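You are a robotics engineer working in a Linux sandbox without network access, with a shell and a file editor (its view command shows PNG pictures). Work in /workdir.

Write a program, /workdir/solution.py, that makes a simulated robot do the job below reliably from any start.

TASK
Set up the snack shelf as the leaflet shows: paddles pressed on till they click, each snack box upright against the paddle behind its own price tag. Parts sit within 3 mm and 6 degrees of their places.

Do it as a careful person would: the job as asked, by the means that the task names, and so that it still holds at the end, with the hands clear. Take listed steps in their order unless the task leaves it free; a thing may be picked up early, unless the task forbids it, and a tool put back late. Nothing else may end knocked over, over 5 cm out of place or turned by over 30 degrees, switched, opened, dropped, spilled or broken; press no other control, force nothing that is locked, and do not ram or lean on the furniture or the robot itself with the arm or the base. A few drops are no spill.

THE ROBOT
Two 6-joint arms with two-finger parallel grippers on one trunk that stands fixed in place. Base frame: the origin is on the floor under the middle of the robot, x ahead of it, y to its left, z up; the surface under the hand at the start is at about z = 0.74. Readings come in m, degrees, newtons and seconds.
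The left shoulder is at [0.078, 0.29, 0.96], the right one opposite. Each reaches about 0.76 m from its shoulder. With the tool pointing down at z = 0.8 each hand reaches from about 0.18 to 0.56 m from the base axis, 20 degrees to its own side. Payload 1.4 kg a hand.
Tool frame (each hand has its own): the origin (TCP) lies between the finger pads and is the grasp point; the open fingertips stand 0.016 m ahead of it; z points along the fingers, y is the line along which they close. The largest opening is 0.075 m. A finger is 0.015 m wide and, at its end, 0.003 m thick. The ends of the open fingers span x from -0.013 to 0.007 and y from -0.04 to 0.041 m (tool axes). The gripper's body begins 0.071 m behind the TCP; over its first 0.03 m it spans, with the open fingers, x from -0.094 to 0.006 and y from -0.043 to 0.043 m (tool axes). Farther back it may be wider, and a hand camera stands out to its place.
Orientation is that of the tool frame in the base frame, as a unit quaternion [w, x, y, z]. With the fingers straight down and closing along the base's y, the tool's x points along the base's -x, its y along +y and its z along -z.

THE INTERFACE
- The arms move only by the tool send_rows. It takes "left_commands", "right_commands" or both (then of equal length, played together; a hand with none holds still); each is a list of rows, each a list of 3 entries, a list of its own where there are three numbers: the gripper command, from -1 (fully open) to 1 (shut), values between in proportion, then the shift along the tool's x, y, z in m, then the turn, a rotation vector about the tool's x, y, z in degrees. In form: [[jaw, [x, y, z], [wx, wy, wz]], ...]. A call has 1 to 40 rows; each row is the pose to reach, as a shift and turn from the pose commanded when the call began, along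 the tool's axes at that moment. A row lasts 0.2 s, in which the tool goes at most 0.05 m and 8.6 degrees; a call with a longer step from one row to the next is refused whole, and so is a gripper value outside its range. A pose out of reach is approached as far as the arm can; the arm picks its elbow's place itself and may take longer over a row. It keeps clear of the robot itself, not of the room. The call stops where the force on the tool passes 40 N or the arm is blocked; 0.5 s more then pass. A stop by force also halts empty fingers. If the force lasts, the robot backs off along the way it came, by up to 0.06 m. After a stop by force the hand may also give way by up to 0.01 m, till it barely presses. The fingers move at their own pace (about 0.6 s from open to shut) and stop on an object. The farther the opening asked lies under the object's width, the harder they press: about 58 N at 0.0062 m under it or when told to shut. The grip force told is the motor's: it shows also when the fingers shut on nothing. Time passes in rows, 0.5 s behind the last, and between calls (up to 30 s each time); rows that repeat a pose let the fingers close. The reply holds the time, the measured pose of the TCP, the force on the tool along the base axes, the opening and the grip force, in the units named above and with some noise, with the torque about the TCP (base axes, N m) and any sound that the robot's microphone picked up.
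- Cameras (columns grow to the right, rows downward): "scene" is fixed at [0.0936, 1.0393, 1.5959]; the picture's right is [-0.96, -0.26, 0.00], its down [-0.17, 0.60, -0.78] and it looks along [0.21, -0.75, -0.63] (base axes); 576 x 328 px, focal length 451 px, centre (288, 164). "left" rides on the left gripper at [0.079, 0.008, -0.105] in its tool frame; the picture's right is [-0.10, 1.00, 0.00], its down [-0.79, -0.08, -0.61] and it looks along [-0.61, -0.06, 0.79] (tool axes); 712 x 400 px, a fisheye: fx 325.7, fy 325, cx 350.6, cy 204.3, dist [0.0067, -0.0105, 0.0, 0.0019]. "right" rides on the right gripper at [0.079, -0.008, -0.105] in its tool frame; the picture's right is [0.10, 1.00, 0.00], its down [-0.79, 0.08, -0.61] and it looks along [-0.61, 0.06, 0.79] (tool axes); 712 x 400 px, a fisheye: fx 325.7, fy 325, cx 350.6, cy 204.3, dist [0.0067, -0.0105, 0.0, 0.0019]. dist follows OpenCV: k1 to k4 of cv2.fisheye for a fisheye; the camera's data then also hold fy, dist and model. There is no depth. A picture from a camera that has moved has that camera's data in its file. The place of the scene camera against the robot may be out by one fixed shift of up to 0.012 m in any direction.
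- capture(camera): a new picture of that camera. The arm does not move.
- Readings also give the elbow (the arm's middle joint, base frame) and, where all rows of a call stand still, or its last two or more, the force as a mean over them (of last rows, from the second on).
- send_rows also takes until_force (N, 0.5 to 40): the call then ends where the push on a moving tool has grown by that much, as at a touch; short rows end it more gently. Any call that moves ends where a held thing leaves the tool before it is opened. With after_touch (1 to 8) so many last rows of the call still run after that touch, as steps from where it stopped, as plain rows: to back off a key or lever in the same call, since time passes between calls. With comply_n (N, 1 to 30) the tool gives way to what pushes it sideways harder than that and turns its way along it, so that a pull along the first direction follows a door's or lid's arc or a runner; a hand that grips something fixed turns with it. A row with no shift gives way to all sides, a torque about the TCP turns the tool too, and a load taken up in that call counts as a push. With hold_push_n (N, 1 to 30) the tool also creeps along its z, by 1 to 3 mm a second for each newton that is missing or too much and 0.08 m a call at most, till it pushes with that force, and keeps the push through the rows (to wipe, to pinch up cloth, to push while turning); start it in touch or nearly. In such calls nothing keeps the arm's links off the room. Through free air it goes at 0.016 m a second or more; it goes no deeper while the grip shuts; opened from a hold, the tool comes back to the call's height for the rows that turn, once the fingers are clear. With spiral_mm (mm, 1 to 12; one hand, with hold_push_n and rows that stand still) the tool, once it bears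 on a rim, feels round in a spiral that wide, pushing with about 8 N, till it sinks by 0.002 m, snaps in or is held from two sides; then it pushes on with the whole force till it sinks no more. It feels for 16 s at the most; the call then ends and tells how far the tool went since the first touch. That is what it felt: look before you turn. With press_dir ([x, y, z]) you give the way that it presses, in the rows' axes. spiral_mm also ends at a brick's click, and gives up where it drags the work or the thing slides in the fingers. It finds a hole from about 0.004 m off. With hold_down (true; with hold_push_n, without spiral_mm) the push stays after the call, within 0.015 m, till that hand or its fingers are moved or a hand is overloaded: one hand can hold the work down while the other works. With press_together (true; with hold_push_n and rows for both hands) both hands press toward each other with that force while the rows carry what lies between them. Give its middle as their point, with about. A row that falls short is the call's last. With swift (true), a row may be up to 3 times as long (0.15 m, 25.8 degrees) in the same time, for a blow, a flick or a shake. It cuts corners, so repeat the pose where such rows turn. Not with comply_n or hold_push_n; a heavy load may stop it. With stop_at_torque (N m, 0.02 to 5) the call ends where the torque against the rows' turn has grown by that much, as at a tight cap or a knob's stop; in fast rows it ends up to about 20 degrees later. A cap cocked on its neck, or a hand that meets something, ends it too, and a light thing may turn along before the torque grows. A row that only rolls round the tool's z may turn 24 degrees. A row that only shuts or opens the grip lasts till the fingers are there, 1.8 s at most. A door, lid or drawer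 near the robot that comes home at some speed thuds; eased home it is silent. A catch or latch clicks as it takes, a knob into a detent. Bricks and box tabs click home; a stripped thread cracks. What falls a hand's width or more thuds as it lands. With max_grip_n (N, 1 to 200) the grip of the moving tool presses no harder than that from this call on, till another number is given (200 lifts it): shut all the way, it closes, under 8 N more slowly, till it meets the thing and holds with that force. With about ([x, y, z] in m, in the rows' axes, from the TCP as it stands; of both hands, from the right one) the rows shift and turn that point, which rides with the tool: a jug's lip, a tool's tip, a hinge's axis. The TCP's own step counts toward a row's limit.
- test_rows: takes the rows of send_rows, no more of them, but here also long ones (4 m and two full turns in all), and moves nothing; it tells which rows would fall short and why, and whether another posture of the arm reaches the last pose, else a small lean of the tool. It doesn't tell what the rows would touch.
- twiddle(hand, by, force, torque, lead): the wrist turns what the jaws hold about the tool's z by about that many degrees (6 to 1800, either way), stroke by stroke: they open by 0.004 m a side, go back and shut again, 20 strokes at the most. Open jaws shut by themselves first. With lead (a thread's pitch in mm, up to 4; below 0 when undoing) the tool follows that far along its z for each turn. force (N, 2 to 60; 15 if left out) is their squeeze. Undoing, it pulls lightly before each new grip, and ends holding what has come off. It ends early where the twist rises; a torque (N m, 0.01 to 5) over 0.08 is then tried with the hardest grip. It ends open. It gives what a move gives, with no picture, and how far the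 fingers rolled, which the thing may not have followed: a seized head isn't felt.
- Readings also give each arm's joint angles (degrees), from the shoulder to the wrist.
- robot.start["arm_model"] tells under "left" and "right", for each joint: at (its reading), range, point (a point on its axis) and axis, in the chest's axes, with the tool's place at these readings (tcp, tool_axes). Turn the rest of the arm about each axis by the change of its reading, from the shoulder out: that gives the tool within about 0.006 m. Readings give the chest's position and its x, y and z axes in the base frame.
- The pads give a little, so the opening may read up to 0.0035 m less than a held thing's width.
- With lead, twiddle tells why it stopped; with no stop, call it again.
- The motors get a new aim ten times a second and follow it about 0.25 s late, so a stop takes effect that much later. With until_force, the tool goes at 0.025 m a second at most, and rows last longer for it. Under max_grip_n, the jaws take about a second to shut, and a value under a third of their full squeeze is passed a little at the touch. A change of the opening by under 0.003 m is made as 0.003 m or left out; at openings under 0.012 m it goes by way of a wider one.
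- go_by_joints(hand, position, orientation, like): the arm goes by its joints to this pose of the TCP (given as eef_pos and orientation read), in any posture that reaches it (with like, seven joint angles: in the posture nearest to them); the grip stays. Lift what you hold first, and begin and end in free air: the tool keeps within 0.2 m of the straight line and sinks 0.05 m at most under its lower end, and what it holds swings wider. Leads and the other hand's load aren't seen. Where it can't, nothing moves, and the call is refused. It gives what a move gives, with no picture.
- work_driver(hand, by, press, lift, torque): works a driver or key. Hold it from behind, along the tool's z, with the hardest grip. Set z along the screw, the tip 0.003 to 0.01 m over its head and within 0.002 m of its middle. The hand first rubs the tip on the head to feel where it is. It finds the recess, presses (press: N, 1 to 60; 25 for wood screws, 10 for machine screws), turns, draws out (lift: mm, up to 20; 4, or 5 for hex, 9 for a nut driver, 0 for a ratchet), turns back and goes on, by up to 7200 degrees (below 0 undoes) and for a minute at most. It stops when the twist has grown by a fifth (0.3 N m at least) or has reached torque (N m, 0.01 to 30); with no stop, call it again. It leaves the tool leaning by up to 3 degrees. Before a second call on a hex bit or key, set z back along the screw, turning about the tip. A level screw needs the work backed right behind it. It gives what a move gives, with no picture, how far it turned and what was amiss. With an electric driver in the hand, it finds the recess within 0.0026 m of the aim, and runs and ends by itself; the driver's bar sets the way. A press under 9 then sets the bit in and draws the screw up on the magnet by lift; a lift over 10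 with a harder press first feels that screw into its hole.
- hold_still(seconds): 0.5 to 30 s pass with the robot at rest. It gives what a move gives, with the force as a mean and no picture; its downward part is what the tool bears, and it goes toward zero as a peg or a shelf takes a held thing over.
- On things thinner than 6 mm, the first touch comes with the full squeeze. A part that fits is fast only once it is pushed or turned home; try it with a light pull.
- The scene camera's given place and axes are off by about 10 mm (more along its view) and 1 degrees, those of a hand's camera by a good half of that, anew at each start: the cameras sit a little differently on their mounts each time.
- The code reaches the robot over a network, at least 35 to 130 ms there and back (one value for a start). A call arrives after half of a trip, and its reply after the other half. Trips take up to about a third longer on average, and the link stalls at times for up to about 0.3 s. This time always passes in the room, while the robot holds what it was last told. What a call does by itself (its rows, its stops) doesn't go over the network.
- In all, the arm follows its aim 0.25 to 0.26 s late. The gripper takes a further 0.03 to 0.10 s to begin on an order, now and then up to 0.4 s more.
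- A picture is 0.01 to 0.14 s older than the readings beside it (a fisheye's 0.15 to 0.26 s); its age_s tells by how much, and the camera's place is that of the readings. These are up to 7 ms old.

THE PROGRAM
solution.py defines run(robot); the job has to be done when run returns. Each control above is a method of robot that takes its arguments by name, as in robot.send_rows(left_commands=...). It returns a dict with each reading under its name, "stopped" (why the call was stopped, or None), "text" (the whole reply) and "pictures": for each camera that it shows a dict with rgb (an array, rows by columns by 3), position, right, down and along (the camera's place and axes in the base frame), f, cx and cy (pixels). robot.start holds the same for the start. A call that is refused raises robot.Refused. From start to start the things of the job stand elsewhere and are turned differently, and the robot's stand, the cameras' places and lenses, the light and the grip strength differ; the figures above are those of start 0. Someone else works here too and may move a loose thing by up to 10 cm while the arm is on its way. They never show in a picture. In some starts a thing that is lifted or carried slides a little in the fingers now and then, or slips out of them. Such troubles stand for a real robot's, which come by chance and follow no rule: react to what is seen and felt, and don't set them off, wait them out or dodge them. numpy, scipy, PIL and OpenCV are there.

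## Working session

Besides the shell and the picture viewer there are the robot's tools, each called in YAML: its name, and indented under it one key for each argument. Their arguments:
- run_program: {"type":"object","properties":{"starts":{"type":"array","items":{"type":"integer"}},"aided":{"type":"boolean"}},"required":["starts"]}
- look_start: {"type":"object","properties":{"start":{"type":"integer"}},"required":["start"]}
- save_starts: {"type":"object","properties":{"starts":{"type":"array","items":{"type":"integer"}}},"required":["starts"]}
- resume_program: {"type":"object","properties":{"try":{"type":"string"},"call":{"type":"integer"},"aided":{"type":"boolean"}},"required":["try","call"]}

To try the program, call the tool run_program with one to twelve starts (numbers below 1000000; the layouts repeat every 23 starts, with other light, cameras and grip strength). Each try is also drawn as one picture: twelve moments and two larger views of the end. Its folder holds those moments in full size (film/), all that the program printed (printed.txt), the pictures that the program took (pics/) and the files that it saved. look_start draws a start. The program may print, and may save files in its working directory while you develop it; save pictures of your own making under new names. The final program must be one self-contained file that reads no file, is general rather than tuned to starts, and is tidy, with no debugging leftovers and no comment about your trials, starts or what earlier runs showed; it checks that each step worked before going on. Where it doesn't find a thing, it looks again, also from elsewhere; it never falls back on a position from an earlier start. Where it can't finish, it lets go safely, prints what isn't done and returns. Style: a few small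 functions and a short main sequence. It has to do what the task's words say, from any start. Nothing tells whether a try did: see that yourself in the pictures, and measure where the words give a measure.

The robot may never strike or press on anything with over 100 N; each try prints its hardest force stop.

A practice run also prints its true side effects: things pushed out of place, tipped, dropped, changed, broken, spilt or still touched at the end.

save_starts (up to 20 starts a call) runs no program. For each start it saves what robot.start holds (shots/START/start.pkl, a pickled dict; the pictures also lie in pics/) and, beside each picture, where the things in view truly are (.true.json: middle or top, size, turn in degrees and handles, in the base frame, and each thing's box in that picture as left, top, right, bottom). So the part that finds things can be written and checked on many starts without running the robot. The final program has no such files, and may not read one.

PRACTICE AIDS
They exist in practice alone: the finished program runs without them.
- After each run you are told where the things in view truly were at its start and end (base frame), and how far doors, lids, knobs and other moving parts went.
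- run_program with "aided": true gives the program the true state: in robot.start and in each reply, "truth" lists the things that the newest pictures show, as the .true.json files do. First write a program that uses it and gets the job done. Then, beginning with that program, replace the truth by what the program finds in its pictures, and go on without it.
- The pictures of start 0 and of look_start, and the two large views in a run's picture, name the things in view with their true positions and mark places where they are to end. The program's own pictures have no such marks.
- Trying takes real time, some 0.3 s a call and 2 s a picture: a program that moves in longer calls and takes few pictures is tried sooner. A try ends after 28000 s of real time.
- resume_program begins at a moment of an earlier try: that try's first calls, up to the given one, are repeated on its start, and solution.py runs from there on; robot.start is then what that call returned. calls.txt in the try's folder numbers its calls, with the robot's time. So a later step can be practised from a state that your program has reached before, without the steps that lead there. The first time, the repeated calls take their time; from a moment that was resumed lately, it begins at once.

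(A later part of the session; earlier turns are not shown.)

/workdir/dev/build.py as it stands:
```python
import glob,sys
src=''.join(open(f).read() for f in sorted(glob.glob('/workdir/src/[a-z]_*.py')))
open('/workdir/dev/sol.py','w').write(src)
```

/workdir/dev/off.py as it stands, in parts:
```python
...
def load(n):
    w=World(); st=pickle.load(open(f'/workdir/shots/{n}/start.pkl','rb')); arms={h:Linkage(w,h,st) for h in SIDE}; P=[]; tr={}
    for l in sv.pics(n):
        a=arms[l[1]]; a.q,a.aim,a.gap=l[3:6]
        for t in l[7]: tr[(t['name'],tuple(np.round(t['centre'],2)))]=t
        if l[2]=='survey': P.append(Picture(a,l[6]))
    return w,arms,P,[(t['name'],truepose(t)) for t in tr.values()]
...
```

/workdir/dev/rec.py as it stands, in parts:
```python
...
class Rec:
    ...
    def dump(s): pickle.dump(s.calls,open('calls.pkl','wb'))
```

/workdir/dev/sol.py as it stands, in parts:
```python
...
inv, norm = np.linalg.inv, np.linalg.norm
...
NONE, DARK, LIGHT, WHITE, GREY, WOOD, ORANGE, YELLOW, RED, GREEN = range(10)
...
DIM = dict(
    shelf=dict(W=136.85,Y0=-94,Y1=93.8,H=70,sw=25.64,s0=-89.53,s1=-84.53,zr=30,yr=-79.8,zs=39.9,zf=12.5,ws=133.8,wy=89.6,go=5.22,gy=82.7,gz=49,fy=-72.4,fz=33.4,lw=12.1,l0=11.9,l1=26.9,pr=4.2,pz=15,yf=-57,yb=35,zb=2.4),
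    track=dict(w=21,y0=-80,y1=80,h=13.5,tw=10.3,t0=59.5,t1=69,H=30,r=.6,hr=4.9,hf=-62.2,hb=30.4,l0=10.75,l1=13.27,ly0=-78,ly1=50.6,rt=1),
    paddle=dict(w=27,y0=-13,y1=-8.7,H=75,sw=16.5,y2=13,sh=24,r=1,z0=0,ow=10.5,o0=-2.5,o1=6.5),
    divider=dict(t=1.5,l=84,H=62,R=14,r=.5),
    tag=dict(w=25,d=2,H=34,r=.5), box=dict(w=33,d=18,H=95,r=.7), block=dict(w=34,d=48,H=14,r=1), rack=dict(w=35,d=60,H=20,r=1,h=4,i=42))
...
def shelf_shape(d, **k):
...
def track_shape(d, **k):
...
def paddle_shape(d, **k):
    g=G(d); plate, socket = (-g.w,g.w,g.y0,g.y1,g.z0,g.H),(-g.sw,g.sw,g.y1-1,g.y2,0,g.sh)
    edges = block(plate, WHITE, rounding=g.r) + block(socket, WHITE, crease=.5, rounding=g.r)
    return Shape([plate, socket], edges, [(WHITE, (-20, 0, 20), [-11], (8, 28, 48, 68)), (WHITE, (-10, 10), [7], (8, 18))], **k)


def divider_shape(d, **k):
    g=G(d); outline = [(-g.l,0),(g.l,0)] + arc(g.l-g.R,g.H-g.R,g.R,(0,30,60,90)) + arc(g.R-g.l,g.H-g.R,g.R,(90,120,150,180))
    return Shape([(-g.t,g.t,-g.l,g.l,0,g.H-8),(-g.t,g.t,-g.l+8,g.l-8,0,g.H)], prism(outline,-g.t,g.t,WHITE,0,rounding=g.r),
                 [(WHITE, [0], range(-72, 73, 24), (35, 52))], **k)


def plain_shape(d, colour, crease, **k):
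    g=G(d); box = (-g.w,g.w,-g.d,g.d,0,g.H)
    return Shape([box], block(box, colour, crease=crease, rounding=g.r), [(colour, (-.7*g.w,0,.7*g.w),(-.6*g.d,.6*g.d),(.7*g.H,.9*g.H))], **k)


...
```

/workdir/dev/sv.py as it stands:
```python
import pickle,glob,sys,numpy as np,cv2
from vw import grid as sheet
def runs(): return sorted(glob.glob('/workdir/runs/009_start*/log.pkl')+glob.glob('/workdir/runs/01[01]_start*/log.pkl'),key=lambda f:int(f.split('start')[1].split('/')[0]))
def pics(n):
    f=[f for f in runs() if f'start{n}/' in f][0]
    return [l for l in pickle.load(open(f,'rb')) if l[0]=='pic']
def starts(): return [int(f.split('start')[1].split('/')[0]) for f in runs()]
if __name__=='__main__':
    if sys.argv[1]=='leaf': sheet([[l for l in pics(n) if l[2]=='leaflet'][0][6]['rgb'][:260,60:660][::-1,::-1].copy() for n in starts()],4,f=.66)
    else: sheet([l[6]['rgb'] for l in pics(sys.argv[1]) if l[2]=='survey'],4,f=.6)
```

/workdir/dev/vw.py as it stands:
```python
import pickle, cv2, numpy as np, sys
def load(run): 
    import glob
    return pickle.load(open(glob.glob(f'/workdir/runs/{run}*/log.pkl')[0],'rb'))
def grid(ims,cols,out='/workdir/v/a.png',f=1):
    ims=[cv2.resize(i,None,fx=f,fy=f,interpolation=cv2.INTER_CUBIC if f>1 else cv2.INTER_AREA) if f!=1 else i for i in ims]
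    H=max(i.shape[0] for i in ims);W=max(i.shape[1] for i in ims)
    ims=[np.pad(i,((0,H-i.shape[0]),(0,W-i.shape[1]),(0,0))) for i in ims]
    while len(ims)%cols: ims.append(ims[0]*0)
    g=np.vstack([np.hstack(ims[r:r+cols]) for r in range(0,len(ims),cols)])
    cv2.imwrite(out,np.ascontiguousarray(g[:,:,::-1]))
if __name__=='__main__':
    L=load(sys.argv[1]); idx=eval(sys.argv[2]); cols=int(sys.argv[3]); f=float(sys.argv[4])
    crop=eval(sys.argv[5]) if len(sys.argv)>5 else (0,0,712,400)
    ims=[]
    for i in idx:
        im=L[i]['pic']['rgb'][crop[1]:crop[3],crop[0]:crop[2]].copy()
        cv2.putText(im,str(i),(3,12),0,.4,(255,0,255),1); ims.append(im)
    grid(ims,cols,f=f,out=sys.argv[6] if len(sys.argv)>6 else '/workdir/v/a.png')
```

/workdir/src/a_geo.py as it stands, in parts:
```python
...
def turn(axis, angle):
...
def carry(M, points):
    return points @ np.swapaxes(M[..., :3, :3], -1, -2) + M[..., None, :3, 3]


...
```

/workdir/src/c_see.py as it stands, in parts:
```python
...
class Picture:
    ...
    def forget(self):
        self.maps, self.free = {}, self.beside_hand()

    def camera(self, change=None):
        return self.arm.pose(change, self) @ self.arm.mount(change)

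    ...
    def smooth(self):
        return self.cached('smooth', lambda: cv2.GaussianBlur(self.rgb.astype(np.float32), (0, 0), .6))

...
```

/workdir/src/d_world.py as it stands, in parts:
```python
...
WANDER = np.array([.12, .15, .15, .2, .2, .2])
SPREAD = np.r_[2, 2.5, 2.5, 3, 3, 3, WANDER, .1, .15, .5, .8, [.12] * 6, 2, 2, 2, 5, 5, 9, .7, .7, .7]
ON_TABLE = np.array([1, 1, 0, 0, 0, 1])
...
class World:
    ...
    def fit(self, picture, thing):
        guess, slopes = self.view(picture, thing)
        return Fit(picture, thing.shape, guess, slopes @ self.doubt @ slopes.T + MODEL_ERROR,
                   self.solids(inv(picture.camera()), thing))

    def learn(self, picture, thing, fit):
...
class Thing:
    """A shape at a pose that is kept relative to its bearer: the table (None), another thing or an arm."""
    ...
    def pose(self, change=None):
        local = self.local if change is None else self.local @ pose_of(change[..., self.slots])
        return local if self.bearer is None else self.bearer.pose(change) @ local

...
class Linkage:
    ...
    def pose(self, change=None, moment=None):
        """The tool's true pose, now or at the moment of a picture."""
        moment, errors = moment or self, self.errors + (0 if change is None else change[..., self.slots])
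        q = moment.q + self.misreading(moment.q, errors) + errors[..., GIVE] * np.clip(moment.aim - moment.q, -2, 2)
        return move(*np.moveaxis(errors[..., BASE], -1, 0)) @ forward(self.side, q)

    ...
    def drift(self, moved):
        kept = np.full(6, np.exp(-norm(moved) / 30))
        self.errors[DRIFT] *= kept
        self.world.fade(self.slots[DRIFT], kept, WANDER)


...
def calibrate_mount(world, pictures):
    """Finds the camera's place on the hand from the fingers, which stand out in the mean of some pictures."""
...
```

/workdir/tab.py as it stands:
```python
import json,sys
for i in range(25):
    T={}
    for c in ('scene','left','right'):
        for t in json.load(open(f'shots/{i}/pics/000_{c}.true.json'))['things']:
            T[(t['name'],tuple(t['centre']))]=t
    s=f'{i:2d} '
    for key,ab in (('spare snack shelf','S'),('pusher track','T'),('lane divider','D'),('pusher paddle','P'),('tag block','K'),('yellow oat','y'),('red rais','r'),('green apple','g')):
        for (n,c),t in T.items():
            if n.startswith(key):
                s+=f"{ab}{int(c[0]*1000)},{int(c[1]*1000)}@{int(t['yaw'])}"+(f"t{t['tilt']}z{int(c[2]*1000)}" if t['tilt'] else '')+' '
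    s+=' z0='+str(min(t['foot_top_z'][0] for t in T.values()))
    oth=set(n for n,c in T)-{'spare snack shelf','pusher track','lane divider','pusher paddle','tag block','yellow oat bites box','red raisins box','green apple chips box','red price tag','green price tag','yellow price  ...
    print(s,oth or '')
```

```bash
cd /workdir; cat dev/p1.py; sed -n 95,140p dev/shp.py; python3 tab.py | head -40
```

```text
import sys,json,glob; sys.path.insert(0,'/workdir/src')
from a_geo import *
import kin
np.set_printoptions(precision=1,suppress=True,linewidth=190)
for h,s in SIDE.items():
    q=np.array([20,30,70,40,60,-50.]); M=forward(s,q); K=kin.fk(h,q); print(abs(M[:3,3]-K[:3,3]*1e3+[0,0,740]).max(),abs(M-K)[:3,:3].max(),backward(s,M))
BOX=dict(shelf=[(-137,137,-94,94,0,12.5),(-137,137,-94,-80,0,30),(-137,137,89.6,94,0,70),(-137,-134,-94,94,0,40),(134,137,-94,94,0,40),(-50,-40,82,90,0,49),(40,50,82,90,0,49),(-50,-40,-80,-72,0,33),(40,50,-80,-72,0,33)],
 track=[(-21,21,-80,80,0,13.5),(-10,10,59.5,69,0,30)],paddle=[(-27,27,-13,-8.7,0,75),(-16.5,16.5,-9,13,0,24)],divider=[(-1.5,1.5,-84,84,0,62)],tag=[(-25,25,-2,2,0,34)],box=[(-33,33,-18,18,0,95)],block=[(-34,34,-48,48,0,14)],rack=[(-35,35,-60,60,0,20)])
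LYING=move(0,37.5,13)@turn(0,90)
def layout(n):
    th={}
    for f in glob.glob(f'/workdir/shots/{n}/pics/*.true.json'):
        for t in json.load(open(f))['things']: th[(t['name'],tuple(t['centre']))]=t
    out=[]
    for t in th.values():
        nm=t['name']; kind=[k for k in('track','paddle','divider','tag','box','shelf') if nm.endswith(k)]
        if nm=='tag block': kind=['block']
        if not kind: continue
        M=move(t['centre'][0]*1e3,t['centre'][1]*1e3,round(t['foot_top_z'][0]*1e3-740))@turn(2,t['yaw'])
        if t['tilt']>45: M=M@LYING
        out.append([kind[0],nm.split()[0],M])
    D=[o[2] for o in out if o[0]=='divider']; R=(D[0]+D[1])/2; R[2,3]=0; out.append(['rack','',R])
    return out
def hmap(things,margin=3):
    H=np.zeros((600,800),np.float32)
    for k,_,M in things:
        for b in BOX[k]:
            P=carry(M,grid(b[:2],b[2:4],b[4:])); m=np.zeros(H.shape,np.uint8)
            cv2.fillConvexPoly(m,cv2.convexHull(np.round((P[:,1::-1]+[800,0])/2).astype(np.int32)),1); H=np.maximum(H,m*P[:,2].max())
    H[:65]=160
    return cv2.dilate(H.astype(np.float32),np.ones((margin,margin)))
def clear(H,P):
    i=np.round((P[...,:2]+[0,800])/2).astype(int); return (P[...,2]-H[i[...,0].clip(0,599),i[...,1].clip(0,799)]).min(-1)
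def fam(name,base,width,points,tilts,extra):
    return [(name,move(*p)@base@turn(2,f)@turn(1,t)@move(0,0,-8)@np.eye(4),width+extra,t,f,p) for p in points for f in(0,180) for t in tilts]
X=DOWN@turn(2,90); Y=DOWN; TI=np.arange(-70,71,7.)
GR=dict(track=fam('w',X,42,[(0,y,12) for y in(-60,-30,0,30,60)],TI,16)+fam('p',Y,10,[(0,64,26)],TI,14),
 paddle=fam('w',X,54,[(0,-10,z) for z in (40,58)],TI,18)+fam('n',X,54,[(0,-10,66)],TI,8)+fam('p',Y,4,[(0,-11,60)],TI,20)+fam('s',X,33,[(0,3,12)],range(-150,151,10),16)+fam('z',turn(0,90),24,[(0,4,12)],TI,20),
 divider=fam('p',X,3,[(0,y,47) for y in(-60,-30,0,30,60)],TI,20),
 tag=fam('p',Y,4,[(0,0,27)],TI,16)+fam('w',X,50,[(0,0,27)],TI,18),
 box=fam('w',X,66,[(0,0,75)],TI,9)+fam('p',Y,36,[(0,0,86)],TI,16))
def inside(k,P):
    B=np.array(BOX[k],float).reshape(-1,3,2); return ((P[:,None]>B[:,:,0]-1)&(P[:,None]<B[:,:,1]+1)).all(-1).any()
for k in GR: GR[k]=[g for g in GR[k] if not any(inside(k,carry(g[1],hand_points(1,gap))) for gap in(g[2],g[2]-4))]
def feas(k,poses,H,mar=4):
    G=np.array([g[1] for g in GR[k]]); out=[]
    for s in(1,-1):
        P=np.array([carry(g[1],hand_points(s,g[2])) for g in GR[k]]); M=poses[:,None]@G
        ok=np.minimum(room(backward(s,M)),room(backward(s,move(z=50)@M)))>mar
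        i,j=np.nonzero(ok); ok[i,j]=clear(H,carry(poses[i],P[j]))>-.5; out.append(ok)
    return np.hstack(out)
def solve(t,things,goals):
    k=t[0]; H=hmap([o for o in things if o is not t]); F0=feas(k,t[2][None],H)[0]; FG=feas(k,goals,H).any(0); n=len(GR[k])
    nm=lambda F:''.join(sorted({'LR'[j//n]+GR[k][j%n][0] for j in np.nonzero(F)[0]}))
    if (F0&FG).any(): return '1:'+nm(F0&FG)
    if k in('tag','divider') or not F0.any() or not FG.any(): return 'XX:'+nm(F0)+'>'+nm(FG)
    S=flat(*grid(range(220,581,60),range(-360,361,60),range(0,360,30)).T); b=BOX[k][0]
    S=S[clear(H,carry(S,grid(np.linspace(b[0]-15,b[1]+15,7),np.linspace(b[2]-15,b[3]+25,12),[1])))>0]
    if k=='paddle': S=np.vstack([S,S@LYING])
    F=feas(k,S,H); reach=F0
    for d in(2,3,4):
        reach=F[(F&reach).any(1)].any(0)
        if (reach&FG).any(): return f'{d}:'+nm(F0)
    return 'XXX'
if __name__=='__main__':
  for n in eval(sys.argv[1]):
    th=layout(n); S=[o for o in th if o[0]=='shelf'][0][2]; out=[]
    for k,places in (('track',[move(x,5,12.5) for x in(90,0,-90)]),('paddle',[move(x,67,26) for x in(-90,0,90)]),('divider',[move(x,5,12.5) for x in sorted((-45,45),key=lambda x:-norm((S@move(x))[:2,3]-[60,-300]))]),('tag',[move(x,-87,13) for x in(-90,0,90)]),('box',[move(x,36,26) for x in(-90,0,90)])):
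        todo=[o for o in th if o[0]==k]; res=[]
        for i,pl in enumerate(places):
            goals=np.array([S@pl]+([S@pl@turn(2,180)] if k in('tag','divider','box') else []))
            c=[o for o in todo if k not in('tag','box') or o[1]==('yellow','red','green')[i]]
            if not c: res.append('?'); continue
            r=sorted((solve(o,th,goals),j) for j,o in enumerate(c)); o=c[r[0][1]]; o[2]=goals[0]; todo=[x for x in todo if x is not o]; res.append(r[0][0])
        out.append(k[:2]+' '+' '.join(res))
    print(n,' | '.join(out),flush=True)
        for k,x in zip(keys,xd): d[k]=round(float(d[k]+x),2)
        for item,x in zip(items,xs):
            y=np.zeros(6); y[dof]=x
            if move=='cam': item[0].cam=item[1]@inv(ex(y))@inv(item[1])@item[0].cam
            else: item[1]=item[1]@ex(y)
    e=np.concatenate([r[4] for r in rows]); w=np.concatenate([r[3] for r in rows])
    print(d,'mad',np.median(abs(e[w>.2])).round(3),'inl',(w/(1+(e/.7)**2)**2).sum().round())
    return d
def show(S,p,O,f=2,crop=None,g=1,others=()):
    i,X,uv,n,w0,dark=seen(p,O,S,others); r,w=matchp(p,uv,n,1,dark); ok=(w>.15)&(abs(r)<.8)
    if crop=='auto':
        c=((uv.min(0)+uv.max(0))/2).astype(int); h=int(np.ptp(uv,axis=0).max()/2+12); crop=(max(c[0]-h,0),max(c[1]-h,0),c[0]+h,c[1]+h); f=max(2,int(230/h))
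    return draw(p,[uv[~ok],uv[ok]],f,crop,g)
def truthpose(t): return T(Rz(t['yaw']),np.array(t['centre'])*[1,1,0]+[0,0,t['foot_top_z'][0]])
SH=dict(W=136.85,Y0=-94,Y1=93.8,H=70,P=90,sw=25.64,s0=-89.53,s1=-84.53,zr=30,yr=-79.8,zs=39.9,zf=12.5,ws=133.8,wy=89.6,gi=2.25,go=5.22,gy=82.7,gz=49,fy=-72.4,fz=33.4,lw=12.1,l0=11.9,l1=26.9,r=.5,pr=4.2,pz=15,yf=-57,yb=35,zb=2.4)
def shelf(d):
    g=type('D',(),d); W,P=g.W,g.P
    B=[(-W,W,g.Y0,g.Y1,g.zb,g.zf),(-W,W,g.Y0,g.yr,g.zb,g.zr),(-W,W,g.wy,g.Y1,g.zb,g.H),(-W,-g.ws,g.yr,g.wy,g.zb,g.zs),(g.ws,W,g.yr,g.wy,g.zb,g.zs)]
    E=sum((block(b,crease=0,r=g.r) for b in B),[])
    for x in (-P/2,P/2):
        for b in ((x-g.go,x+g.go,g.gy,g.wy,g.zf,g.gz),(x-g.go,x+g.go,g.yr,g.fy,g.zf,g.fz)):
            B+=[b]; E+=[e for e in block(b,dark=1,crease=0,r=0) if e[0][0]==e[1][0]]
    for x in (-P,0,P):
        E+=mark(rect(x-g.sw,x+g.sw,g.s0,g.s1),g.zr)+mark(rect(x-g.lw,x+g.lw,g.l0,g.l1),g.Y0,1,-1,-1)
        for y in (g.yf,g.yb): E+=prism(circ(x,y,g.pr,8),g.zf,g.pz,crease=0,r=0)
    return B,E
def G(d): return type('D',(),d)
TR=dict(w=21,y0=-80,y1=80,h=12,tw=10,t0=62,t1=70,H=30,r=.6,hr=4.6,hf=-62,hb=30,l0=11,l1=13,ly0=-78,ly1=50,rt=1)
def track(d):
    g=G(d); B=[(-g.w,g.w,g.y0,g.y1,0,g.h),(-g.tw,g.tw,g.t0,g.t1,g.h-1,g.H)]
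    E=block(B[0],r=g.r,dark=1,crease=0)+block((*B[1][:4],g.h,g.H),r=g.rt,crease=0)
    for y in (g.hf,g.hb): E+=mark(circ(0,y,g.hr,10),g.h)
    E+=mark(rect(g.l0,g.l1,g.ly0,g.ly1),g.h,dark=-1)+mark(rect(-g.l1,-g.l0,g.ly0,g.ly1),g.h,dark=-1)
    return B,E
PA=dict(w=27,y0=-13,y1=-9,H=75,sw=15,y2=13,sh=24,r=.7,z0=0,zs=0)
def paddle(d):
    g=G(d); B=[(-g.w,g.w,g.y0,g.y1,g.z0,g.H),(-g.sw,g.sw,g.y1-1,g.y2,g.zs,g.sh)]
    return B,block(B[0],r=g.r,crease=0)+block(B[1],r=g.r,crease=.5)
DV=dict(t=1.5,l=84,H=62,rf=14,rb=14,r=.5,z0=0)
def divider(d):
    g=G(d); a=np.radians([0,30,60,90])
    P=[(-g.l,g.z0),(g.l,g.z0)]+[(g.l-g.rb+g.rb*np.cos(t),g.H-g.rb+g.rb*np.sin(t)) for t in a]+[(-g.l+g.rf-g.rf*np.sin(t),g.H-g.rf+g.rf*np.cos(t)) for t in a]
    return [(-g.t,g.t,-g.l,g.l,0,g.H-4),(-g.t,g.t,-g.l+8,g.l-8,0,g.H)],prism(P,-g.t,g.t,0,crease=0,r=g.r)
def plain(d):
    g=G(d); b=(-g.w,g.w,-g.d,g.d,0,g.H); return [b],block(b,r=g.r,crease=g.c)
TG=dict(w=25,d=2,H=34,r=.5,c=0); BX=dict(w=33,d=18,H=95,r=.7,c=.5); KB=dict(w=34,d=48,H=14,r=1,c=.5)
 0 S463,4@-90 T387,244@104 T246,70@154 T606,259@48 D496,-168@-85 D500,-212@-85 P675,-221@33t90z753 P589,-316@-72 P409,-291@-98 K279,-228@-106 y336,411@-74 r465,372@-108 g404,-392@-63  z0=0.74 
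 1 S520,57@-89 T312,310@159 T540,285@-105 T597,404@-104 D485,-143@-76 D495,-186@-76 P670,-322@-59 P467,-309@-102 P533,-304@-85 K366,-275@-74 y447,505@-98 r554,520@153 g331,-382@-155  z0=0.74 
 2 S495,-3@-90 T346,206@84 T578,316@-2 T255,366@-172 D372,-193@-75 D383,-236@-75 P700,-305@-104 P609,-283@-74 P447,-422@-110t90z753 K405,-315@-90 y450,317@-81 r421,416@-55 g270,-388@-68  z0=0.74 
 3 S529,-57@-94 T331,62@-131 T641,200@-27 T521,210@3 D492,-234@-91 D491,-278@-91 P669,-333@-83 P535,-344@-97 P543,-454@-84 K345,-354@-53 y439,408@-69 r449,304@-106 g460,-436@-115  z0=0.74 
 4 S490,-90@-87 T483,136@-67 T642,-99@175 T297,214@176 D517,-278@-88 D518,-322@-88 P743,-378@-61 P537,-385@-66 P504,-499@-64 K399,-417@-82 y490,246@88 r631,208@-122 g389,-511@9  z0=0.74 
 5 S418,-92@-172 T234,196@137 T643,325@13 T603,149@139 D492,-236@-88 D493,-280@-88 P655,-312@-103 P536,-398@-67 P449,-448@-88 K325,-340@-95 y459,265@131 r469,424@82 g352,-427@-89  z0=0.74 
 6 S518,-10@-86 T335,-59@164 T289,193@-55 T508,220@-127 D488,-236@-118 D467,-275@-118 P699,-398@-57 P602,-318@-77 P590,-494@-117 K440,-374@-81 y363,383@-79 r498,348@-178 g429,-472@-111  z0=0.74 
 7 S461,107@-96 T347,353@112 T581,358@82 T565,481@101 D508,-87@-77 D518,-130@-77 P676,-269@137t90z753 P589,-224@-73 P543,-360@143t90z753 K474,-224@-84 y357,539@-82 r527,568@-5 g341,-278@-123  z0=0.74 
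 8 S471,-111@-95 T278,-102@174 T502,119@75 T435,218@-74 D520,-299@-84 D525,-343@-84 P660,-442@-68t90z753 P551,-420@-59 P494,-446@-88 K351,-371@-80 y428,352@-118 r517,341@-107 g452,-527@-159  z0=0.74 
 9 S493,-131@5 T318,46@-88 T581,242@-172 T311,209@7 D457,-279@-101 D448,-322@-101 P637,-305@37t90z753 P541,-402@1t90z753 P529,-505@-109 K448,-406@-95 y448,293@-80 r507,328@-90 g428,-542@-60  z0=0.74 
10 S425,123@-92 T399,372@120 T289,624@67 T219,344@176 D497,-52@-86 D501,-96@-86 P685,-188@177t90z753 P552,-214@-100 P449,-309@-130 K378,-201@-105 y341,498@-93 r424,481@173 g363,-323@-67  z0=0.74 
11 S462,-104@173 T584,65@86 T356,178@13 T724,248@111 D597,-252@-91 D597,-296@-91 P641,-453@-111 P561,-420@-62 P420,-528@-92 K336,-378@-79 y435,306@22 r507,328@-90 g483,-397@-78  z0=0.74 
12 S508,-134@14 T573,89@-85 T557,186@-106 T459,418@76 D458,-298@-87 D461,-342@-87 P637,-388@14t90z753 P483,-430@-105 P522,-505@-77 y412,276@-83 r483,299@8 g421,-524@41  z0=0.74 {'divider rack'}
13 S494,-62@-84 T521,173@86 T332,21@170 T653,278@-175 D457,-256@-93 D455,-300@-93 P600,-322@-88 P596,-392@-92 P564,-473@-53 K455,-365@-90 y341,393@-54 r396,273@-97 g479,-493@-78  z0=0.74 
14 S493,94@-89 T424,316@118 T619,362@-29 T377,445@-80 D444,-89@-96 D439,-133@-96 P620,-172@-91 P566,-227@-72 P653,-287@-105 K445,-227@-90 y378,560@-56 r476,593@-23 g353,-320@-119  z0=0.74 
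15 S524,43@-86 T545,244@-75 T327,144@12 T304,361@-79 D483,-150@-81 D490,-194@-81 P785,-196@-61 P660,-251@99t90z753 P628,-338@-62 K455,-265@-90 y405,491@-113 r614,432@-71 g371,-356@-42  z0=0.74 
16 S550,13@-74 T305,147@-15 T471,246@-76 T476,352@-94 D408,-190@-98 D402,-234@-98 P623,-348@-124 P553,-273@-111 P573,-434@-118 K449,-325@-93 y353,336@-96 r608,384@-91 g447,-465@56  z0=0.74 
17 S539,-48@-92 T519,142@85 T487,216@-90 T273,178@29 D451,-231@-82 D457,-274@-82 P640,-438@-130t90z753 P617,-347@-93 P454,-493@-89 K416,-361@-87 y527,292@-118 r643,389@94 g311,-430@60  z0=0.74 
18 S524,143@-71 T288,158@-171 T419,378@-121 T559,510@-11 D593,-58@-99 D587,-102@-99 P633,-207@88t90z753 P517,-196@-107 P549,-333@-94t90z753 K342,-141@-89 y313,492@-4 r467,519@-109 g385,-338@147  z0=0.74 
19 S441,-41@-92 T587,-98@7 T264,-66@-157 T352,171@64 D350,-223@-96 D346,-267@-96 P613,-414@45t90z753 P566,-305@-126 P509,-456@-89 y465,281@-120 r549,306@-55 g394,-463@-80  z0=0.74 {'divider rack'}
20 S477,54@-100 T409,243@-91 T420,307@-93 T274,499@-32 D378,-142@-95 D374,-186@-95 P630,-263@-70 P571,-196@-87 P528,-380@-161t90z753 K415,-270@-84 y418,390@-115 r472,505@-63 g314,-295@-115  z0=0.74 
21 S477,5@-92 T491,203@-105 T259,212@159 T435,324@-95 D385,-190@-93 D382,-233@-93 P629,-326@117t90z753 P454,-306@-95 P503,-433@-135t90z753 y392,464@162 r573,415@-57 g339,-434@-134  z0=0.74 {'divider rack'}
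22 S470,48@-89 T280,312@-2 T239,-18@-47 T295,540@-25 D519,-145@-86 D523,-189@-86 P594,-273@72t90z753 P498,-260@-108 P560,-379@-104 K402,-269@-95 y427,383@-78 r460,529@167 g420,-410@-66  z0=0.74 
23 S463,4@-90 T387,244@104 T246,70@154 T606,259@48 D496,-168@-85 D500,-212@-85 P675,-221@33t90z753 P589,-316@-72 P409,-291@-98 K278,-228@-106 y336,411@-74 r465,371@-108 g404,-392@-63  z0=0.74 
24 S520,57@-89 T312,310@159 T540,285@-105 T597,404@-104 D485,-143@-76 D495,-186@-76 P670,-322@-59 P467,-309@-102 P533,-304@-85 K366,-275@-74 y447,505@-98 r554,520@153 g331,-382@-155  z0=0.74 
```

View /workdir/start0/pics/000_scene.png

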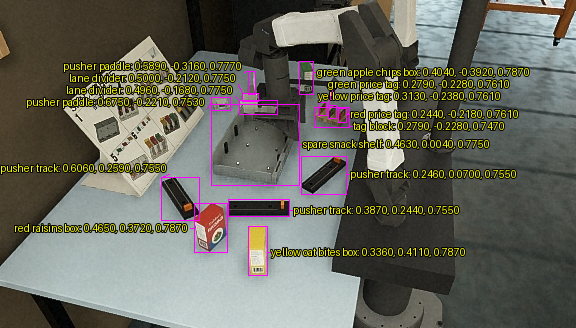

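```bash
cd /workdir/dev; python3 sv.py 0
```

```text
(no output)
```

View /workdir/v/a.png

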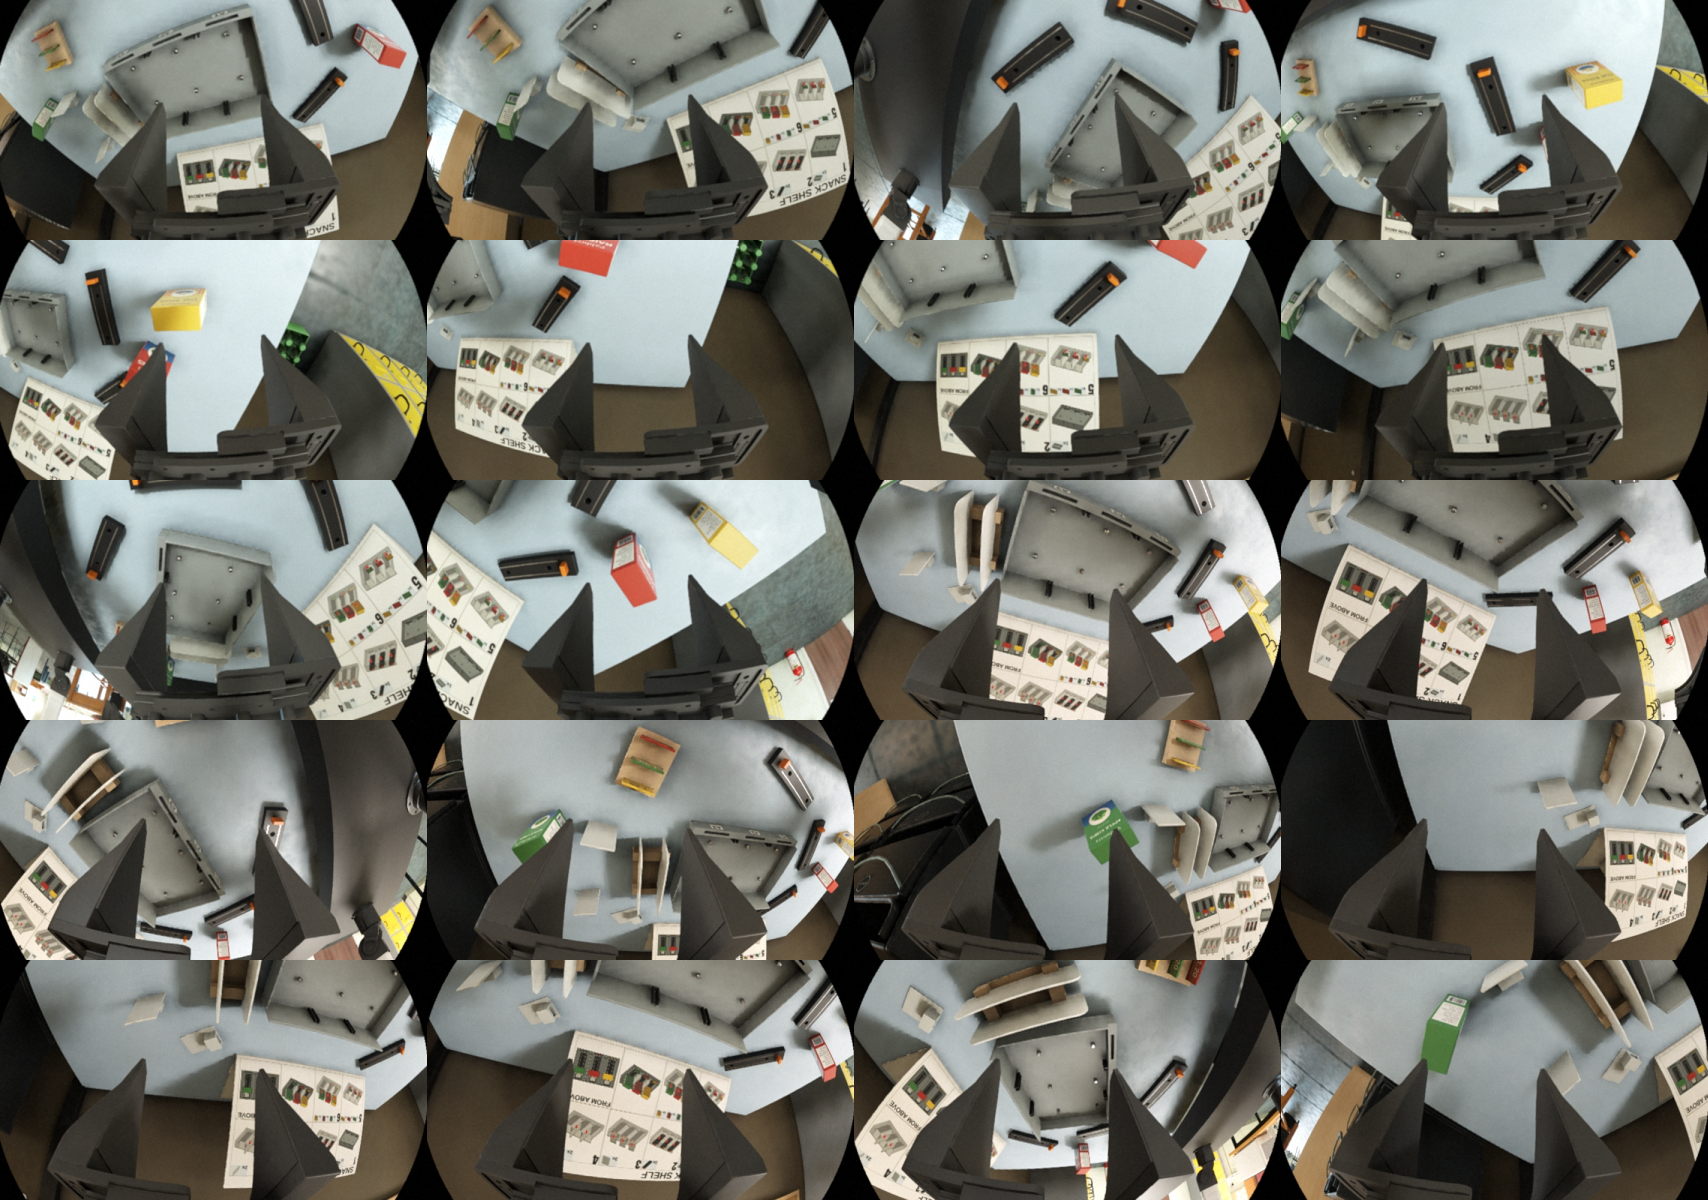

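```bash
cd /workdir/dev; python3 -c "
import sv
from vw import grid
grid([[l[6]['rgb'] for l in sv.pics(n) if l[2]=='survey'][13][:300,60:660] for n in sv.starts()],4,f=.6)"
```

```text
(no output)
```

View /workdir/v/a.png

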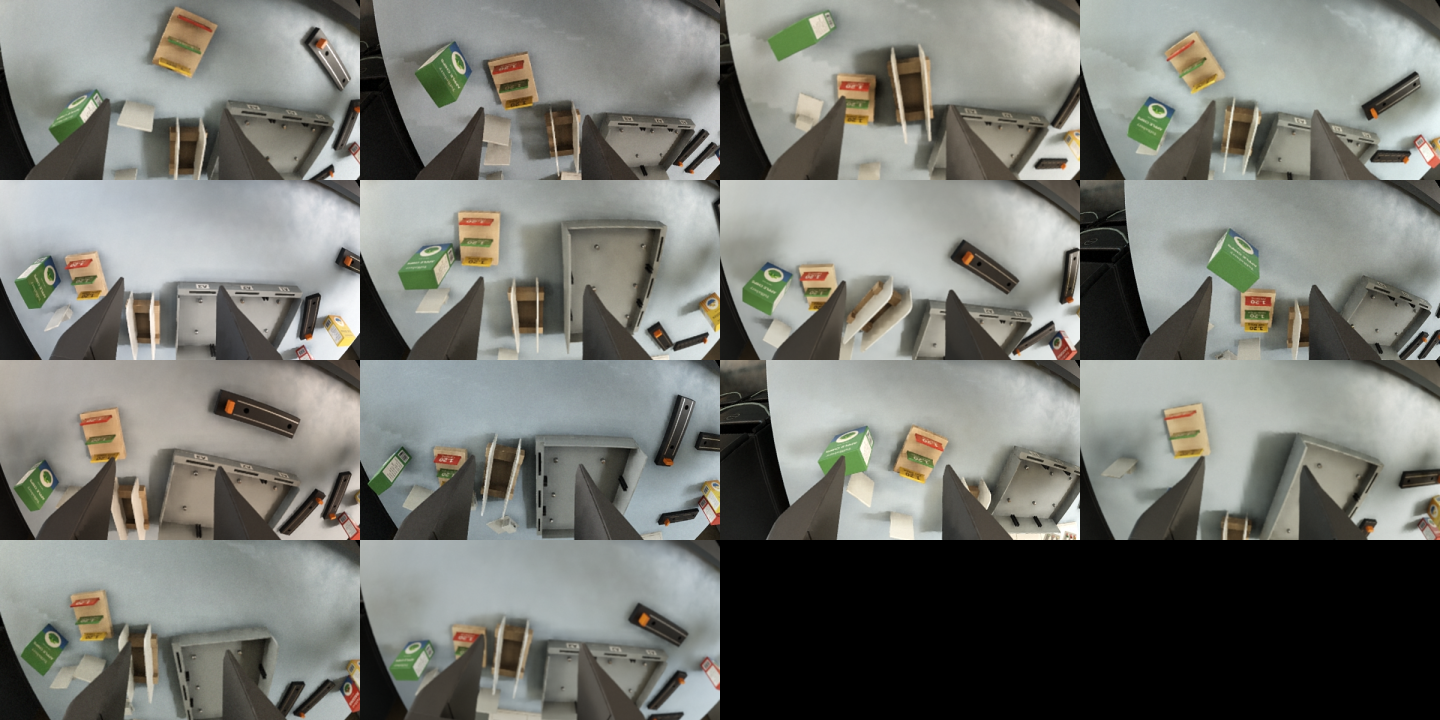

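```bash
cd /workdir; sed -i 's/\[.12\] \* 6, 2, 2, 2, 5, 5, 9/[.12] * 6, 4, 4, 2, 5, 5, 9/' src/d_world.py; cd dev; cat >> off.py <<'E'
def shapes(D=DIM):
    S=dict(shelf=shelf_shape(D['shelf']),track=track_shape(D['track']),paddle=paddle_shape(D['paddle']),divider=divider_shape(D['divider']),block=plain_shape(D['block'],WOOD,.5),rack=plain_shape(D['rack'],WOOD,.5))
    for c,k in(('yellow',YELLOW),('red',RED),('green',GREEN)): S[c+' tag']=plain_shape(D['tag'],k,0); S[c+' box']=plain_shape(D['box'],k,.5)
    return S
def kind(nm):
    if nm=='tag block': return 'block'
    for k in('track','paddle','divider','shelf'):
        if nm.endswith(k): return k
    for k in('tag','box'):
        if nm.endswith(k): return nm.split()[0]+' '+k
def calib(n,S,parts=True):
    w,arms,P,tr=load(n)
    for a in arms.values():
        ps=[p for p in P if p.arm is a]; a.q,a.aim=ps[-1].q,ps[-1].aim; calibrate_mount(w,ps)
    for p in P: p.forget()
    for nm,M in tr:
        if kind(nm): w.things.append(Thing(w,kind(nm),S[kind(nm)],M,ON_TABLE*.5+.1))
    D=[t.local for t in w.things if t.name=='divider']; R=(D[0]+D[1])/2; R[2,3]=0; w.things.append(Thing(w,'rack',S['rack'],R@turn(2,90),ON_TABLE*.5+.1))
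    sh=[t for t in w.things if t.name=='shelf'][0]
    for rep in range(2):
        for p in P:
            p.arm.drift(np.full(6,20))
            for t in [sh]+([t for t in w.things if t.name[-3:] in('ack','box','der') and t.name!='rack'] if rep and parts else []):
                F=w.fit(p,t)
                if F.support>.55 and F.amount>(60 if t is sh else 30) and F.surprise<6: w.learn(p,t,F)
            p.cam=p.camera()
    return w,arms,P,sh
E
cat > c1.py <<'E'
from off import *
S=shapes(); data={}
for n in sv.starts():
    w,arms,P,sh=calib(n,S)
    for a in arms.values():
        rec=[]
        for p in P:
            if p.arm is not a: continue
            v,u=np.mgrid[0:400:3,0:712:3]; d=(np.dstack([u,v])-p.centre)/p.focal; r=norm(d,axis=2)+1e-9; th=r.copy()
            for _ in range(4): th=r/np.polyval([*p.dist[::-1],1],th*th)
            ray=np.dstack([d*(np.sin(th)/r)[...,None],np.cos(th)])@p.cam[:3,:3].T; eye=p.cam[:3,3]
            t=np.where(ray[...,2]<-.1,-eye[2]/ray[...,2],1e9); X=eye+ray*t[...,None]; s=sh.pose()[:2,3]
            lab=np.where((X[...,0]>170)&(X[...,0]<620)&(abs(X[...,1]-s[1])<500),1,0); names=['','table']
            for o in w.things:
                I=inv(o.pose()); e=carry(I,eye[None])[0]; rr=1/(ray@I[:3,:3].T+1e-12)
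                for k,b in enumerate(o.shape.boxes):
                    A,B=(b[:,0]-e)*rr,(b[:,1]-e)*rr; t0,t1=np.minimum(A,B).max(-1),np.maximum(A,B).min(-1); m=(t0<t1)&(t0>0)&(t0<t)
                    nm='tongue' if o.name=='track' and k else o.name
                    if nm not in names: names.append(nm)
                    t=np.where(m,t0,t); lab[m]=names.index(nm)
            ok=p.free[v,u]&(cv2.erode(lab.astype(np.uint8),np.ones((3,3)))==cv2.dilate(lab.astype(np.uint8),np.ones((3,3))))&(t<520)
            L=np.log(p.smooth()+12)[v,u]; rec.append({nm:L[ok&(lab==i)] for i,nm in enumerate(names) if i})
        data[n,a.name]=rec
        T=np.array([np.median(r['table'],0) for r in rec if len(r['table'])>300]); f=lambda L:np.stack([L.mean(-1),L[...,0]-L[...,2],L[...,1]-(L[...,0]+L[...,2])/2],-1)
        print(n,a.name[0],f(T).mean(0).round(2).tolist(),f(T).std(0).round(2).tolist(),end=' | ')
    print()
pickle.dump(data,open('col.pkl','wb'))
E
time python3 c1.py; python3 -c "import matplotlib; print(matplotlib.__version__)"
```

```text
0 l [5.320000171661377, -0.07999999821186066, 0.03999999910593033] [0.07999999821186066, 0.009999999776482582, 0.0] | 0 r [5.170000076293945, -0.029999999329447746, 0.019999999552965164] [0.05999999865889549, 0.009999999776482582, 0.0] | 
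1 l [5.179999828338623, 0.03999999910593033, 0.009999999776482582] [0.10000000149011612, 0.019999999552965164, 0.0] | 1 r [5.039999961853027, -0.0, 0.009999999776482582] [0.07000000029802322, 0.009999999776482582, 0.0] | 
2 l [5.389999866485596, 0.009999999776482582, 0.019999999552965164] [0.07000000029802322, 0.0, 0.0] | 2 r [5.28000020980835, 0.029999999329447746, 0.029999999329447746] [0.09000000357627869, 0.009999999776482582, 0.0] | 
3 l [5.320000171661377, 0.03999999910593033, 0.019999999552965164] [0.05999999865889549, 0.009999999776482582, 0.0] | 3 r [5.300000190734863, -0.029999999329447746, 0.03999999910593033] [0.11999999731779099, 0.009999999776482582, 0.0] | 
4 l [5.420000076293945, -0.10999999940395355, 0.009999999776482582] [0.07000000029802322, 0.009999999776482582, 0.0] | 4 r [5.260000228881836, -0.03999999910593033, 0.0] [0.09000000357627869, 0.019999999552965164, 0.0] | 
5 l [5.260000228881836, -0.10000000149011612, 0.029999999329447746] [0.05999999865889549, 0.0, 0.0] | 5 r [5.170000076293945, -0.019999999552965164, 0.019999999552965164] [0.07000000029802322, 0.019999999552965164, 0.0] | 
6 l [5.360000133514404, -0.10000000149011612, 0.029999999329447746] [0.07000000029802322, 0.009999999776482582, 0.0] | 6 r [5.309999942779541, 0.0, 0.019999999552965164] [0.05999999865889549, 0.009999999776482582, 0.0] | 
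7 l [5.320000171661377, -0.019999999552965164, 0.019999999552965164] [0.07000000029802322, 0.019999999552965164, 0.0] | 7 r [5.150000095367432, -0.019999999552965164, 0.029999999329447746] [0.09000000357627869, 0.009999999776482582, 0.0] | 
8 l [5.349999904632568, -0.03999999910593033, 0.009999999776482582] [0.09000000357627869, 0.009999999776482582, 0.0] | 8 r [5.210000038146973, 0.07000000029802322, 0.009999999776482582] [0.09000000357627869, 0.009999999776482582, 0.0] | 
9 l [5.260000228881836, -0.07000000029802322, 0.019999999552965164] [0.05999999865889549, 0.009999999776482582, 0.0] | 9 r [5.190000057220459, -0.10000000149011612, 0.029999999329447746] [0.07999999821186066, 0.009999999776482582, 0.0] | 
10 l [5.329999923706055, -0.019999999552965164, 0.029999999329447746] [0.05999999865889549, 0.05000000074505806, 0.0] | 10 r [5.300000190734863, -0.0, 0.019999999552965164] [0.03999999910593033, 0.019999999552965164, 0.0] | 
11 l [5.329999923706055, 0.009999999776482582, 0.029999999329447746] [0.07999999821186066, 0.0, 0.0] | 11 r [5.309999942779541, 0.0, 0.029999999329447746] [0.10000000149011612, 0.009999999776482582, 0.009999999776482582] | 
12 l [5.289999961853027, -0.0, 0.029999999329447746] [0.07999999821186066, 0.009999999776482582, 0.0] | 12 r [5.110000133514404, -0.029999999329447746, 0.029999999329447746] [0.05999999865889549, 0.009999999776482582, 0.0] | 
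13 l [5.289999961853027, 0.0, 0.009999999776482582] [0.07000000029802322, 0.019999999552965164, 0.0] | 13 r [5.159999847412109, -0.05999999865889549, 0.019999999552965164] [0.10000000149011612, 0.019999999552965164, 0.0] | 
real	1m29.272s
user	2m21.881s
sys	0m0.519s
Traceback (most recent call last):
  File "<string>", line 1, in <module>
    import matplotlib; print(matplotlib.__version__)
    ^^^^^^^^^^^^^^^^^
ModuleNotFoundError: No module named 'matplotlib'
```

```bash
cd /workdir/dev; cat > c2.py <<'E'
import pickle,numpy as np,cv2
from vw import grid
data=pickle.load(open('col.pkl','rb')); f=lambda L:np.stack([L.mean(-1),L[...,0]-L[...,2],L[...,1]-(L[...,0]+L[...,2])/2],-1); C={}
for k,rec in data.items():
    T=np.median(np.vstack([r['table'] for r in rec]),0)
    for r in rec:
        for nm,L in r.items(): C.setdefault(nm,[]).append(f(L-T))
C={k:np.vstack(v) for k,v in C.items()}; pickle.dump(C,open('col2.pkl','wb'))
for k,v in C.items(): print(f'{k:11}{len(v):7}',*[' '.join(f'{x:5.2f}' for x in np.percentile(v[:,i],[3,15,50,85,97]))+' |' for i in range(3)])
col={'table':(0,120,255),'shelf':(128,128,128),'track':(0,0,0),'tongue':(255,128,0),'paddle':(255,0,255),'divider':(120,0,160),'block':(150,90,30),'rack':(90,50,0),'yellow tag':(200,200,0),'red tag':(200,0,0),'green tag':(0,150,0),'yellow box':(255,230,0),'red box':(255,60,60),'green box':(0,220,0)}
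def plot(i,j,xr,yr,ks):
    im=np.full((500,560,3),255,np.uint8); rng=np.random.default_rng(0)
    for t in np.arange(-3,3,.1 if xr[1]-xr[0]<1.5 else .5): x=int((t-xr[0])/(xr[1]-xr[0])*560); cv2.line(im,(x,0),(x,500),(220,220,220)); cv2.putText(im,f'{t:.1f}',(x,495),0,.4,(0,0,0))
    for t in np.arange(-3,3,.1 if yr[1]-yr[0]<1.5 else .5): y=int(500-(t-yr[0])/(yr[1]-yr[0])*500); cv2.line(im,(0,y),(560,y),(220,220,220)); cv2.putText(im,f'{t:.1f}',(0,y),0,.4,(0,0,0))
    for k in ks:
        for p in C[k][rng.integers(len(C[k]),size=900)]: cv2.circle(im,(int((p[i]-xr[0])/(xr[1]-xr[0])*560),int(500-(p[j]-yr[0])/(yr[1]-yr[0])*500)),1,col[k],-1)
    return im
grid([plot(1,0,(-.3,.7),(-2,.5),['table','shelf','track','paddle','divider']),plot(1,2,(-.3,.7),(-.1,.15),['table','shelf','paddle','divider']),plot(1,2,(-1,2.5),(-.9,1.2),[k for k in col if k[-3:] in('tag','box','gue','ock') or k=='rack'])],3)
E
python3 c2.py
```

```text
table      1218445 -0.61 -0.19 -0.00  0.11  0.20 | -0.03 -0.01  0.00  0.03  0.09 | -0.01 -0.01  0.00  0.01  0.03 |
shelf       538950 -1.25 -0.72 -0.31 -0.11  0.01 |  0.07  0.09  0.12  0.15  0.22 | -0.00  0.00  0.01  0.03  0.04 |
divider      52899 -0.66 -0.35 -0.09  0.12  0.25 |  0.09  0.12  0.17  0.23  0.30 | -0.01  0.00  0.01  0.03  0.04 |
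track        89424 -1.83 -1.48 -1.22 -0.78 -0.22 |  0.04  0.12  0.19  0.26  0.33 | -0.04 -0.02 -0.01  0.01  0.02 |
tongue        2184 -1.45 -1.05 -0.70 -0.41 -0.25 |  0.19  1.12  1.46  1.72  1.87 | -0.05  0.02  0.15  0.23  0.28 |
yellow tag    1200 -1.05 -0.84 -0.59 -0.33 -0.19 |  0.90  1.01  1.16  1.30  1.45 |  0.16  0.22  0.30  0.36  0.41 |
yellow box   35130 -0.64 -0.36 -0.12  0.06  0.20 |  0.02  0.15  0.73  1.06  1.34 | -0.01  0.01  0.22  0.35  0.41 |
red tag        913 -1.14 -0.79 -0.47 -0.16 -0.00 |  0.43  0.53  0.81  1.11  1.28 | -0.37 -0.28 -0.16 -0.08 -0.03 |
red box      32000 -1.04 -0.74 -0.47 -0.06  0.19 | -0.03  0.12  0.82  1.19  1.36 | -0.40 -0.34 -0.25 -0.01  0.03 |
green tag      975 -1.11 -0.87 -0.58 -0.31 -0.14 |  0.28  0.33  0.41  0.51  0.61 |  0.09  0.13  0.21  0.33  0.40 |
green box    21442 -0.89 -0.67 -0.47 -0.04  0.21 | -0.18  0.09  0.19  0.26  0.32 | -0.01  0.03  0.37  0.46  0.49 |
paddle       30169 -0.42 -0.17  0.02  0.14  0.22 |  0.08  0.10  0.13  0.17  0.23 | -0.00  0.00  0.01  0.02  0.03 |
block        11357 -0.60 -0.35 -0.13 -0.00  0.09 |  0.34  0.40  0.47  0.54  0.63 |  0.01  0.02  0.04  0.05  0.06 |
rack         26810 -1.52 -1.21 -0.75 -0.28 -0.01 | -0.01  0.04  0.29  0.56  0.62 | -0.00  0.01  0.03  0.04  0.06 |
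```

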